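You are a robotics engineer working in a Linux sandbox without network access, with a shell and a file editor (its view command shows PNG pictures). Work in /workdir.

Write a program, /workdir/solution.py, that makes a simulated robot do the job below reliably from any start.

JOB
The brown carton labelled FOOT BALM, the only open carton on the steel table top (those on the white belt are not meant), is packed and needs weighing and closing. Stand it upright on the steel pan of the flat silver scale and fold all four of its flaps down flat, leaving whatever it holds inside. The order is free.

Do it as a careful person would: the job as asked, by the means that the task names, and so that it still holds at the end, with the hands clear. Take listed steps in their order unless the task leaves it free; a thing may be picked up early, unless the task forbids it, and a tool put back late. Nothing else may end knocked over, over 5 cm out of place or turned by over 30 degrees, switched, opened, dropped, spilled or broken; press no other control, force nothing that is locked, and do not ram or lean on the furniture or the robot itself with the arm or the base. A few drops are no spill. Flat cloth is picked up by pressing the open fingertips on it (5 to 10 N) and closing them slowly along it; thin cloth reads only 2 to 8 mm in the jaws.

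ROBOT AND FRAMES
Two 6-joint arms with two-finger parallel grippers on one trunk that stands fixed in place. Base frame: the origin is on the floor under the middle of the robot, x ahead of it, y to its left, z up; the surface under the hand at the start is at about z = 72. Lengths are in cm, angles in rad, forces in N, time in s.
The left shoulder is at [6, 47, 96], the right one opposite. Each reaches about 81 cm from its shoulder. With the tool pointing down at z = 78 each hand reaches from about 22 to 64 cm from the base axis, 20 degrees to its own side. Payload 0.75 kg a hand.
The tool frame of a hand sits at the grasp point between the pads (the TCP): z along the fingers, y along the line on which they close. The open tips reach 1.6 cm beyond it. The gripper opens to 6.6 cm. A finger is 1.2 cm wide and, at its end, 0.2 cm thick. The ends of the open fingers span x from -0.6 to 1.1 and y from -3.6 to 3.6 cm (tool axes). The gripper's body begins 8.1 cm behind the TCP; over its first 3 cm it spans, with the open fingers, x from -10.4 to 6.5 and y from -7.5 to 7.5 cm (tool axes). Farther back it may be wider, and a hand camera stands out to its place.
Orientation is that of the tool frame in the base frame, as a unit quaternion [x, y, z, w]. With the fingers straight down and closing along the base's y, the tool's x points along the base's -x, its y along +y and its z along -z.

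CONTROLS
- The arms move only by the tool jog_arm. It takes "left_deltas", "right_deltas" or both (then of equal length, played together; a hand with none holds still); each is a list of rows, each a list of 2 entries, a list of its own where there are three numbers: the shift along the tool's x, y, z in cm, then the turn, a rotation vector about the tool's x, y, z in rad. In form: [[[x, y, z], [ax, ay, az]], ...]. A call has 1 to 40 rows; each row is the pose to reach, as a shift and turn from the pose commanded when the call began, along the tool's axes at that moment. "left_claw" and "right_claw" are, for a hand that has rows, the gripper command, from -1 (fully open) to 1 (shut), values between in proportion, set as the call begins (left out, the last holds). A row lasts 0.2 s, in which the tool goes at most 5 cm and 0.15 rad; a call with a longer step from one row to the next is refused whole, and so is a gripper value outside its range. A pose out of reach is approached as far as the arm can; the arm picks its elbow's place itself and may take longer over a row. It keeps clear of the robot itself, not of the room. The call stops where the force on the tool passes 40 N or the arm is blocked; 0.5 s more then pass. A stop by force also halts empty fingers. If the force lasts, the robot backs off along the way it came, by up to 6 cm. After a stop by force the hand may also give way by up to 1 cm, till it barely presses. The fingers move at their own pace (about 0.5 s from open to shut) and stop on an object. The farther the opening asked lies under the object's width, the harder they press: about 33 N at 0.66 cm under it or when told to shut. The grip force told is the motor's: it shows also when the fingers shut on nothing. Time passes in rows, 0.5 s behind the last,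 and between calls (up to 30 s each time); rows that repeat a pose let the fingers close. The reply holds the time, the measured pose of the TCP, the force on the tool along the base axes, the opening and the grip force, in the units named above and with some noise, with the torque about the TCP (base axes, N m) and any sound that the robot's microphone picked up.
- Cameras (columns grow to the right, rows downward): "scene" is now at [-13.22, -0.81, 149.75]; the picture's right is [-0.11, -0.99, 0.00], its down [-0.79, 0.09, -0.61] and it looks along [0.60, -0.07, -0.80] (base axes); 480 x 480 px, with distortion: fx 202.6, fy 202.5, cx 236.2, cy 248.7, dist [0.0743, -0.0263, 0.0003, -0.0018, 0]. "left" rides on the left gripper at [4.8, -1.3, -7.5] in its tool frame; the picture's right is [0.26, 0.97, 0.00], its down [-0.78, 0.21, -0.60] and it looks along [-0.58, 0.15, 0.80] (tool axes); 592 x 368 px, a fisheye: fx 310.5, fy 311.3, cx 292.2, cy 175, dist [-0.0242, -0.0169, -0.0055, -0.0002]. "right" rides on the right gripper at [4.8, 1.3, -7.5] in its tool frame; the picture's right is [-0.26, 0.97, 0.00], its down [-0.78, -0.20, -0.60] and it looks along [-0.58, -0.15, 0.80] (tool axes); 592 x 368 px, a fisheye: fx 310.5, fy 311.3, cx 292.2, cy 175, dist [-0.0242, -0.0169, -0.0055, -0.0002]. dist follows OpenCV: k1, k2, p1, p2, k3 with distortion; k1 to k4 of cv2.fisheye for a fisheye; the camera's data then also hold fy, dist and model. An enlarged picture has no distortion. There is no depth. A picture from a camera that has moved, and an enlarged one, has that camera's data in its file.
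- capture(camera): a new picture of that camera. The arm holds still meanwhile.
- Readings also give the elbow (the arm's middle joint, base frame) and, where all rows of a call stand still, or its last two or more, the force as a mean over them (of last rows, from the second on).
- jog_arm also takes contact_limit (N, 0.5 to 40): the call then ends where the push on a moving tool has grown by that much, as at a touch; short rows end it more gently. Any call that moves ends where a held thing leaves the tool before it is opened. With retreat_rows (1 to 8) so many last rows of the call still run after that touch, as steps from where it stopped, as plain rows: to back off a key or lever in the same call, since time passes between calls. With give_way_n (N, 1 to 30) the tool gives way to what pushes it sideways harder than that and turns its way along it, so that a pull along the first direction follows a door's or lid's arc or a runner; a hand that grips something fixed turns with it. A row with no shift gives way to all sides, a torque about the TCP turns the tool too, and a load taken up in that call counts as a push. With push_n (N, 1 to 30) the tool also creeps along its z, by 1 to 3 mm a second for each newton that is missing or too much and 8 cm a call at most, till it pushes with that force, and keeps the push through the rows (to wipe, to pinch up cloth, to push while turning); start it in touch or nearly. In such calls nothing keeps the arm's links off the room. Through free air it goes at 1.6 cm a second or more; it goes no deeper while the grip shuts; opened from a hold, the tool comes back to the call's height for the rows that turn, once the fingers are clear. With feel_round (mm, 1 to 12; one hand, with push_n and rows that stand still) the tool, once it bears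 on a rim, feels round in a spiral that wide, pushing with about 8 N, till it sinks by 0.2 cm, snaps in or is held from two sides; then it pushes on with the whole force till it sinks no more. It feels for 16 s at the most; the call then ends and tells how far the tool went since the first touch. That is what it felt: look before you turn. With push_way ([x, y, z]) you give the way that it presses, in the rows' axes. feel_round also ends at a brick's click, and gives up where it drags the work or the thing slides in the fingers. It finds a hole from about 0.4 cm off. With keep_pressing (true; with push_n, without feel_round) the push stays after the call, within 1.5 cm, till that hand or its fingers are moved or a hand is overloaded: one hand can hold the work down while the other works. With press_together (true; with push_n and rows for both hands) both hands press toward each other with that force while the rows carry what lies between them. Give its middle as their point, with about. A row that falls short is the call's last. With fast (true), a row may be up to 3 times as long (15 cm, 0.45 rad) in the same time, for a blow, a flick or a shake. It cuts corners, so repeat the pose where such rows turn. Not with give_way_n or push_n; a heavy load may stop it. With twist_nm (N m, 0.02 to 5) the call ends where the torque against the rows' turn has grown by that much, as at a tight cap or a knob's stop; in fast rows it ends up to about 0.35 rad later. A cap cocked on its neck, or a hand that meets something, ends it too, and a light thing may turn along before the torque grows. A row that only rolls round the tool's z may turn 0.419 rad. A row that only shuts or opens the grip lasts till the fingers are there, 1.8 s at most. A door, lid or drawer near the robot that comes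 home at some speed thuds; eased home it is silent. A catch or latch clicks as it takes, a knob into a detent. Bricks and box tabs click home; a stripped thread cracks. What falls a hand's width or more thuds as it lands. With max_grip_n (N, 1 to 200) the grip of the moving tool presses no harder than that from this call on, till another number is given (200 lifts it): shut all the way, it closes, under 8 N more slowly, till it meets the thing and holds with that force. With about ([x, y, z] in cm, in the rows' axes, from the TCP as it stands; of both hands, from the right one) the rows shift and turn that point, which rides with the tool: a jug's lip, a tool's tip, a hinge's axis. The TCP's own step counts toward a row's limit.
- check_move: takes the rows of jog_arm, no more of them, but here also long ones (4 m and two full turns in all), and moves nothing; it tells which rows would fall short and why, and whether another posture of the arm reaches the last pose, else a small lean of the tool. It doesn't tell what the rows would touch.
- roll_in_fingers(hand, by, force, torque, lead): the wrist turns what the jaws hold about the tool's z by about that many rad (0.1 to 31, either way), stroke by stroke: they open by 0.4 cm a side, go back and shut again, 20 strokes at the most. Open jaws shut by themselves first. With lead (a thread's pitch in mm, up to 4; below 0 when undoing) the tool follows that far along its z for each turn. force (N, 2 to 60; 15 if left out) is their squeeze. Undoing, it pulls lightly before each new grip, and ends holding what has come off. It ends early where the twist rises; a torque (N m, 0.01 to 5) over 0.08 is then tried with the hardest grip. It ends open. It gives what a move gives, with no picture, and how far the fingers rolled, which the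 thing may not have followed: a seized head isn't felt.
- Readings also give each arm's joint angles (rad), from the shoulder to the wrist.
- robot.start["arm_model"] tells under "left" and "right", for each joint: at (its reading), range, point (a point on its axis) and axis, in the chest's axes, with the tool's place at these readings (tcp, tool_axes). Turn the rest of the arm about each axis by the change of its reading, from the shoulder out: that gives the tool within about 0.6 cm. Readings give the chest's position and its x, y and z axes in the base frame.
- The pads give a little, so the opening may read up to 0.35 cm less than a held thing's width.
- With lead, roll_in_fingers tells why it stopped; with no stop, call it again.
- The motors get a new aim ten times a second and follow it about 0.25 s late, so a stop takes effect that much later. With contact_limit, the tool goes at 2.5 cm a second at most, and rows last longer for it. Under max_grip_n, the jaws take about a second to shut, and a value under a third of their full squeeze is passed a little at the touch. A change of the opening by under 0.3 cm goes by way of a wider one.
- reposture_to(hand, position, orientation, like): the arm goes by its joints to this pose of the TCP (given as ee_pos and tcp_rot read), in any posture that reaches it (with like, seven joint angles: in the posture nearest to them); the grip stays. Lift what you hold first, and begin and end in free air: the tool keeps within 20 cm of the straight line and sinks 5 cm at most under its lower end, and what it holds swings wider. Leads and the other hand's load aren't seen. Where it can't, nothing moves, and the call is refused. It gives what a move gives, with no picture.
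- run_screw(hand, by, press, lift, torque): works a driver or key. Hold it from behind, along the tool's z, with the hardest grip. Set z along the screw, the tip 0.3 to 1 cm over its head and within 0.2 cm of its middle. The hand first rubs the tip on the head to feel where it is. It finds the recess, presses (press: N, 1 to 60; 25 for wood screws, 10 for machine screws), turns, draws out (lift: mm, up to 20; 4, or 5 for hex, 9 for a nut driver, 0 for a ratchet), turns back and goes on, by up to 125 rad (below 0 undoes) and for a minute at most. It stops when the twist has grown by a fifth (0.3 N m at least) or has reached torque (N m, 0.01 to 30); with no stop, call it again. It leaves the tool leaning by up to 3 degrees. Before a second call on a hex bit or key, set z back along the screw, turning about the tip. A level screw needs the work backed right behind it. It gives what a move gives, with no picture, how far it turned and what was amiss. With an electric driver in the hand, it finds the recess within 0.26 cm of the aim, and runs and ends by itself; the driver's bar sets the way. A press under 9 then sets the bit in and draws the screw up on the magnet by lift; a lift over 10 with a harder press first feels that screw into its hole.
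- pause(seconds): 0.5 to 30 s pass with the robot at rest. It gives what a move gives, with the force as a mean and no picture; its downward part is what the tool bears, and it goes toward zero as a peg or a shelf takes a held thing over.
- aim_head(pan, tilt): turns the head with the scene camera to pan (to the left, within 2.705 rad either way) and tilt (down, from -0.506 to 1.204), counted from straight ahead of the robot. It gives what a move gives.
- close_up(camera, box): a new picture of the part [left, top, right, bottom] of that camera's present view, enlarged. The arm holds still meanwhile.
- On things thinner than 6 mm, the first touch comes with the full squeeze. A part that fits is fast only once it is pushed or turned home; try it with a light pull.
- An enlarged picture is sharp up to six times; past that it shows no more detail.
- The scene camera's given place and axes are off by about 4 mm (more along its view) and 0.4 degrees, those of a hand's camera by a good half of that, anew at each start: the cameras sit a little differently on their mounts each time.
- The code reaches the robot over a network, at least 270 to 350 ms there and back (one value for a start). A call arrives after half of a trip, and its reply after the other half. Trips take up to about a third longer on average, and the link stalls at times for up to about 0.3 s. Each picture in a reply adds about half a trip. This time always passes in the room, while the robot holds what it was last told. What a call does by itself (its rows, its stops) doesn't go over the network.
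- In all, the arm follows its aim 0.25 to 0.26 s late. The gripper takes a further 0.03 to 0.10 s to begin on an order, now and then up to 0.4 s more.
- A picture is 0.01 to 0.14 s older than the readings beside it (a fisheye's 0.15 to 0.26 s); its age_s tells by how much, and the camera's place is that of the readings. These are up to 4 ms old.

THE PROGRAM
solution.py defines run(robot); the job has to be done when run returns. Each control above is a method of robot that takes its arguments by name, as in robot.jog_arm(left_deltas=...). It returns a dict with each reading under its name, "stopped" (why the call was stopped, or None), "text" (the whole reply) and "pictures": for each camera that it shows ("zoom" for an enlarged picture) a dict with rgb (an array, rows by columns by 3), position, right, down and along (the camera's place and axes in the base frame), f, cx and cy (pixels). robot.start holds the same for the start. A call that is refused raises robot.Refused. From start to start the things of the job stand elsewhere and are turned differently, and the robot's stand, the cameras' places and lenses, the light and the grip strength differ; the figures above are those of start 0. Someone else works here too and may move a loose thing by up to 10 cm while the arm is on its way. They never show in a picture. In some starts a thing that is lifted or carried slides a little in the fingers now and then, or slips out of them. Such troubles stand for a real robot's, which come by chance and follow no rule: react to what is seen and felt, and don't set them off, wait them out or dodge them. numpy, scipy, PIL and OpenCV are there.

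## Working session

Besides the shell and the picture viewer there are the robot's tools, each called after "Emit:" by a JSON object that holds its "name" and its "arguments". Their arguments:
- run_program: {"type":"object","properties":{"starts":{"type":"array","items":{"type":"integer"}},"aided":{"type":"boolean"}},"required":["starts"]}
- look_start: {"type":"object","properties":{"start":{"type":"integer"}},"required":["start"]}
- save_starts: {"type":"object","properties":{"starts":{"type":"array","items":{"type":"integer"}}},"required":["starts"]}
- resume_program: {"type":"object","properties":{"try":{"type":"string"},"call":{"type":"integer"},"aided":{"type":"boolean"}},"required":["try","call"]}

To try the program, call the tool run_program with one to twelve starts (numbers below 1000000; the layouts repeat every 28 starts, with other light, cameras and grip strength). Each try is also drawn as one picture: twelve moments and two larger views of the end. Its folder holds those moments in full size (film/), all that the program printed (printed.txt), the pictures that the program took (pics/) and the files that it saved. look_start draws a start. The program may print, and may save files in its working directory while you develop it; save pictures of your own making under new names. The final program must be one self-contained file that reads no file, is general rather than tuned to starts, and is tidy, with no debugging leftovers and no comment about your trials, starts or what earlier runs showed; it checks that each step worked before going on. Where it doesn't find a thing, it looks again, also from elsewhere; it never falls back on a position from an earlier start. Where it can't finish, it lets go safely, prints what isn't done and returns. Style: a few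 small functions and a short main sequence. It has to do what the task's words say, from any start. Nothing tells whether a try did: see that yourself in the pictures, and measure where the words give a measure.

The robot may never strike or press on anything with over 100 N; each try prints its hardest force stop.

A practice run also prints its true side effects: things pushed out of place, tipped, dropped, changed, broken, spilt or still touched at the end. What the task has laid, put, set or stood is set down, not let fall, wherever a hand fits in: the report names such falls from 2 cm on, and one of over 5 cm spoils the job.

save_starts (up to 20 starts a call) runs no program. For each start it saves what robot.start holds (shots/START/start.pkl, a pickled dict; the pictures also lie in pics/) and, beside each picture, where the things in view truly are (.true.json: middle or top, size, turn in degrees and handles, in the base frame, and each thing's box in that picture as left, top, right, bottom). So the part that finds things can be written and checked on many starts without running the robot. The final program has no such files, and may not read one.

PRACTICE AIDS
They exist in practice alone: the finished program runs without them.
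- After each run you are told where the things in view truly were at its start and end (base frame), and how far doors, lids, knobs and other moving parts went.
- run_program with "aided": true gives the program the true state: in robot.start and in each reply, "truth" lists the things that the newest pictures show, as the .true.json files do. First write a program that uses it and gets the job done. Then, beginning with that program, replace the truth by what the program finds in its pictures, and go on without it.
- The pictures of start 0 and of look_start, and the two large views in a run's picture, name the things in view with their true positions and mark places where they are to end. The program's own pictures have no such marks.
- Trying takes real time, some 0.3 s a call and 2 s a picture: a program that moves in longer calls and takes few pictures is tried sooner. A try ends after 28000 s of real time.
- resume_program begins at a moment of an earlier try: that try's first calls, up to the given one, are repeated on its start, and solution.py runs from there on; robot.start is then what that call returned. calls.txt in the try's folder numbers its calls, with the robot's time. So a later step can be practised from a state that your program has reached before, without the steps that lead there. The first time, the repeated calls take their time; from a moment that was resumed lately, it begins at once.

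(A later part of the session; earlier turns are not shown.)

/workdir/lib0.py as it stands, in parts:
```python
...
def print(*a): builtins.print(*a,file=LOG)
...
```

```bash
cd /workdir && cp good_017.py solution.py; python3 - <<'E'
import glob,re,numpy as np
out=[]
for d in sorted(glob.glob('runs/01[1235]_start*')):
    L=open(d+'/log.txt').read().split('\n'); prev=None; n=0
    for i,l in enumerate(L):
        if l.startswith('push_flap True') and L[i+1].startswith('carton') and 'TRUE' in L[i+1]:
            fl=eval(L[i+1].split('flaps')[-1])
            if None in fl or max(fl[1],fl[3])>20: continue
            m=L[i-3]; g=re.search(r'to \[(.*?)\] err \[(.*?)\]',m); to=np.array(g.group(1).split(),float); e=np.array(g.group(2).split(),float)
            ch=[k for k in (0,2) if fl[k]>50 and (prev is None or fl[k]-prev[k]>0.5)]
            prev=fl
            if ch: out.append((to[2]+e[2],e[2],fl[ch[0]],to[0],to[1]))
out=np.array(out); z=out[:,0]; a=out[:,2]
res=a-(90+np.degrees((85.1-z)/4.8))
print(len(out),'tip err sd',out[:,1].std().round(2),'min',out[:,1].min(),'angle',np.percentile(a,[0,10,50,90,100]),'resid',np.percentile(res,[0,10,50,90,100]).round(1))
for x in (35,40,45): print(x,res[abs(out[:,3]-x)<2.5].mean().round(1),res[abs(out[:,3]-x)<2.5].std().round(1),a[abs(out[:,3]-x)<2.5].mean().round(1))
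E
```

```text
52 tip err sd 0.08 min -0.23 angle [88.1  89.01 90.85 92.96 94.9 ] resid [-1.7 -1.1  0.4  1.5  3.8]
35 0.2 1.0 90.5
40 0.2 0.9 90.7
45 1.5 1.4 92.7
```

```bash
cd /workdir && cmp good_017.py solution.py && echo same && python -m py_compile solution.py && wc -l solution.py && grep -nE "open\(|truth|imwrite|pickle|\.save|start [0-9]|trial" solution.py; grep -n "print(" solution.py; tail -60 solution.py
```

```text
same
699 solution.py
680:        print(f"Not done, as {reason}: the carton is {'' if placed else 'not '}on the pan, "
697:        print("The carton stands on the scale with its four flaps folded down.")
        ready = arm.reach(np.array([*arc[0][:2], CLEAR, yaw]), step=3) and self.still_there()
        if ready and arm.move(*arc[:-1], step=1.2):
            for z in arc[-1][2] + np.array([0.6, 0]):
                if arm.pose()[2] > z + 0.08 and not arm.to_height(z, step=0.15):
                    break
            self.carton = self.carton.changed(6 + side, min(angle, FLAT + 0.05))
        arm.park()
        return ready

    def fold(self, side):
        """Fold a flap, a little deeper each time until it shows flat. A short flap that stands up blocks a long one."""
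        angle, enough = np.radians((90, 88.5) if side in SHORT else (94, 87))
        for _ in range(5):
            self.stand_on_pan(1.5)
            pushed = self.push_flap(side, angle)
            picture = self.find_carton()
            if pushed:
                self.carton = snap(picture, read_flap(picture, self.carton, side), 0.25, STANDING)
                if self.carton.flaps[side] > enough:
                    self.folded.add(side)
                    return
                angle += np.clip(enough - self.carton.flaps[side], 0.015, 0.05)
                if side in LONG and self.carton.flaps[side] < 0.8 and not self.folded & set(LONG):
                    for blocking in SHORT:
                        self.push_flap(blocking, angle)
        raise Unfinished("a flap does not lie flat")

    def confirm(self):
        """Look once more with the hands away, and fold again a top flap that has sprung back."""
        for side in LONG:
            picture = self.find_carton()
            self.carton = read_flap(picture, self.carton, side)
            if self.carton.flaps[side] < FLAT - 0.15:
                self.folded.remove(side)
                self.fold(side)
        if not self.on_pan(2.5):
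            raise Unfinished("the carton has shifted on the scale")

    def give_up(self, reason):
        placed = self.carton is not None and self.on_pan(2.5)
        print(f"Not done, as {reason}: the carton is {'' if placed else 'not '}on the pan, "
              f"and {4 - len(self.folded)} of its flaps are still to be folded.")
        for arm in (self.left, self.right):
            with suppress(arm.robot.Refused):
                self.let_go(arm)


def run(robot):
    job = Job(robot)
    try:
        job.get_ready()
        job.find_scale()
        job.find_carton()
        job.stand_on_pan(1.0)
        for side in SHORT + LONG:
            job.fold(side)
        job.confirm()
        print("The carton stands on the scale with its four flaps folded down.")
    except (Unfinished, robot.Refused) as reason:
        job.give_up(reason)
```

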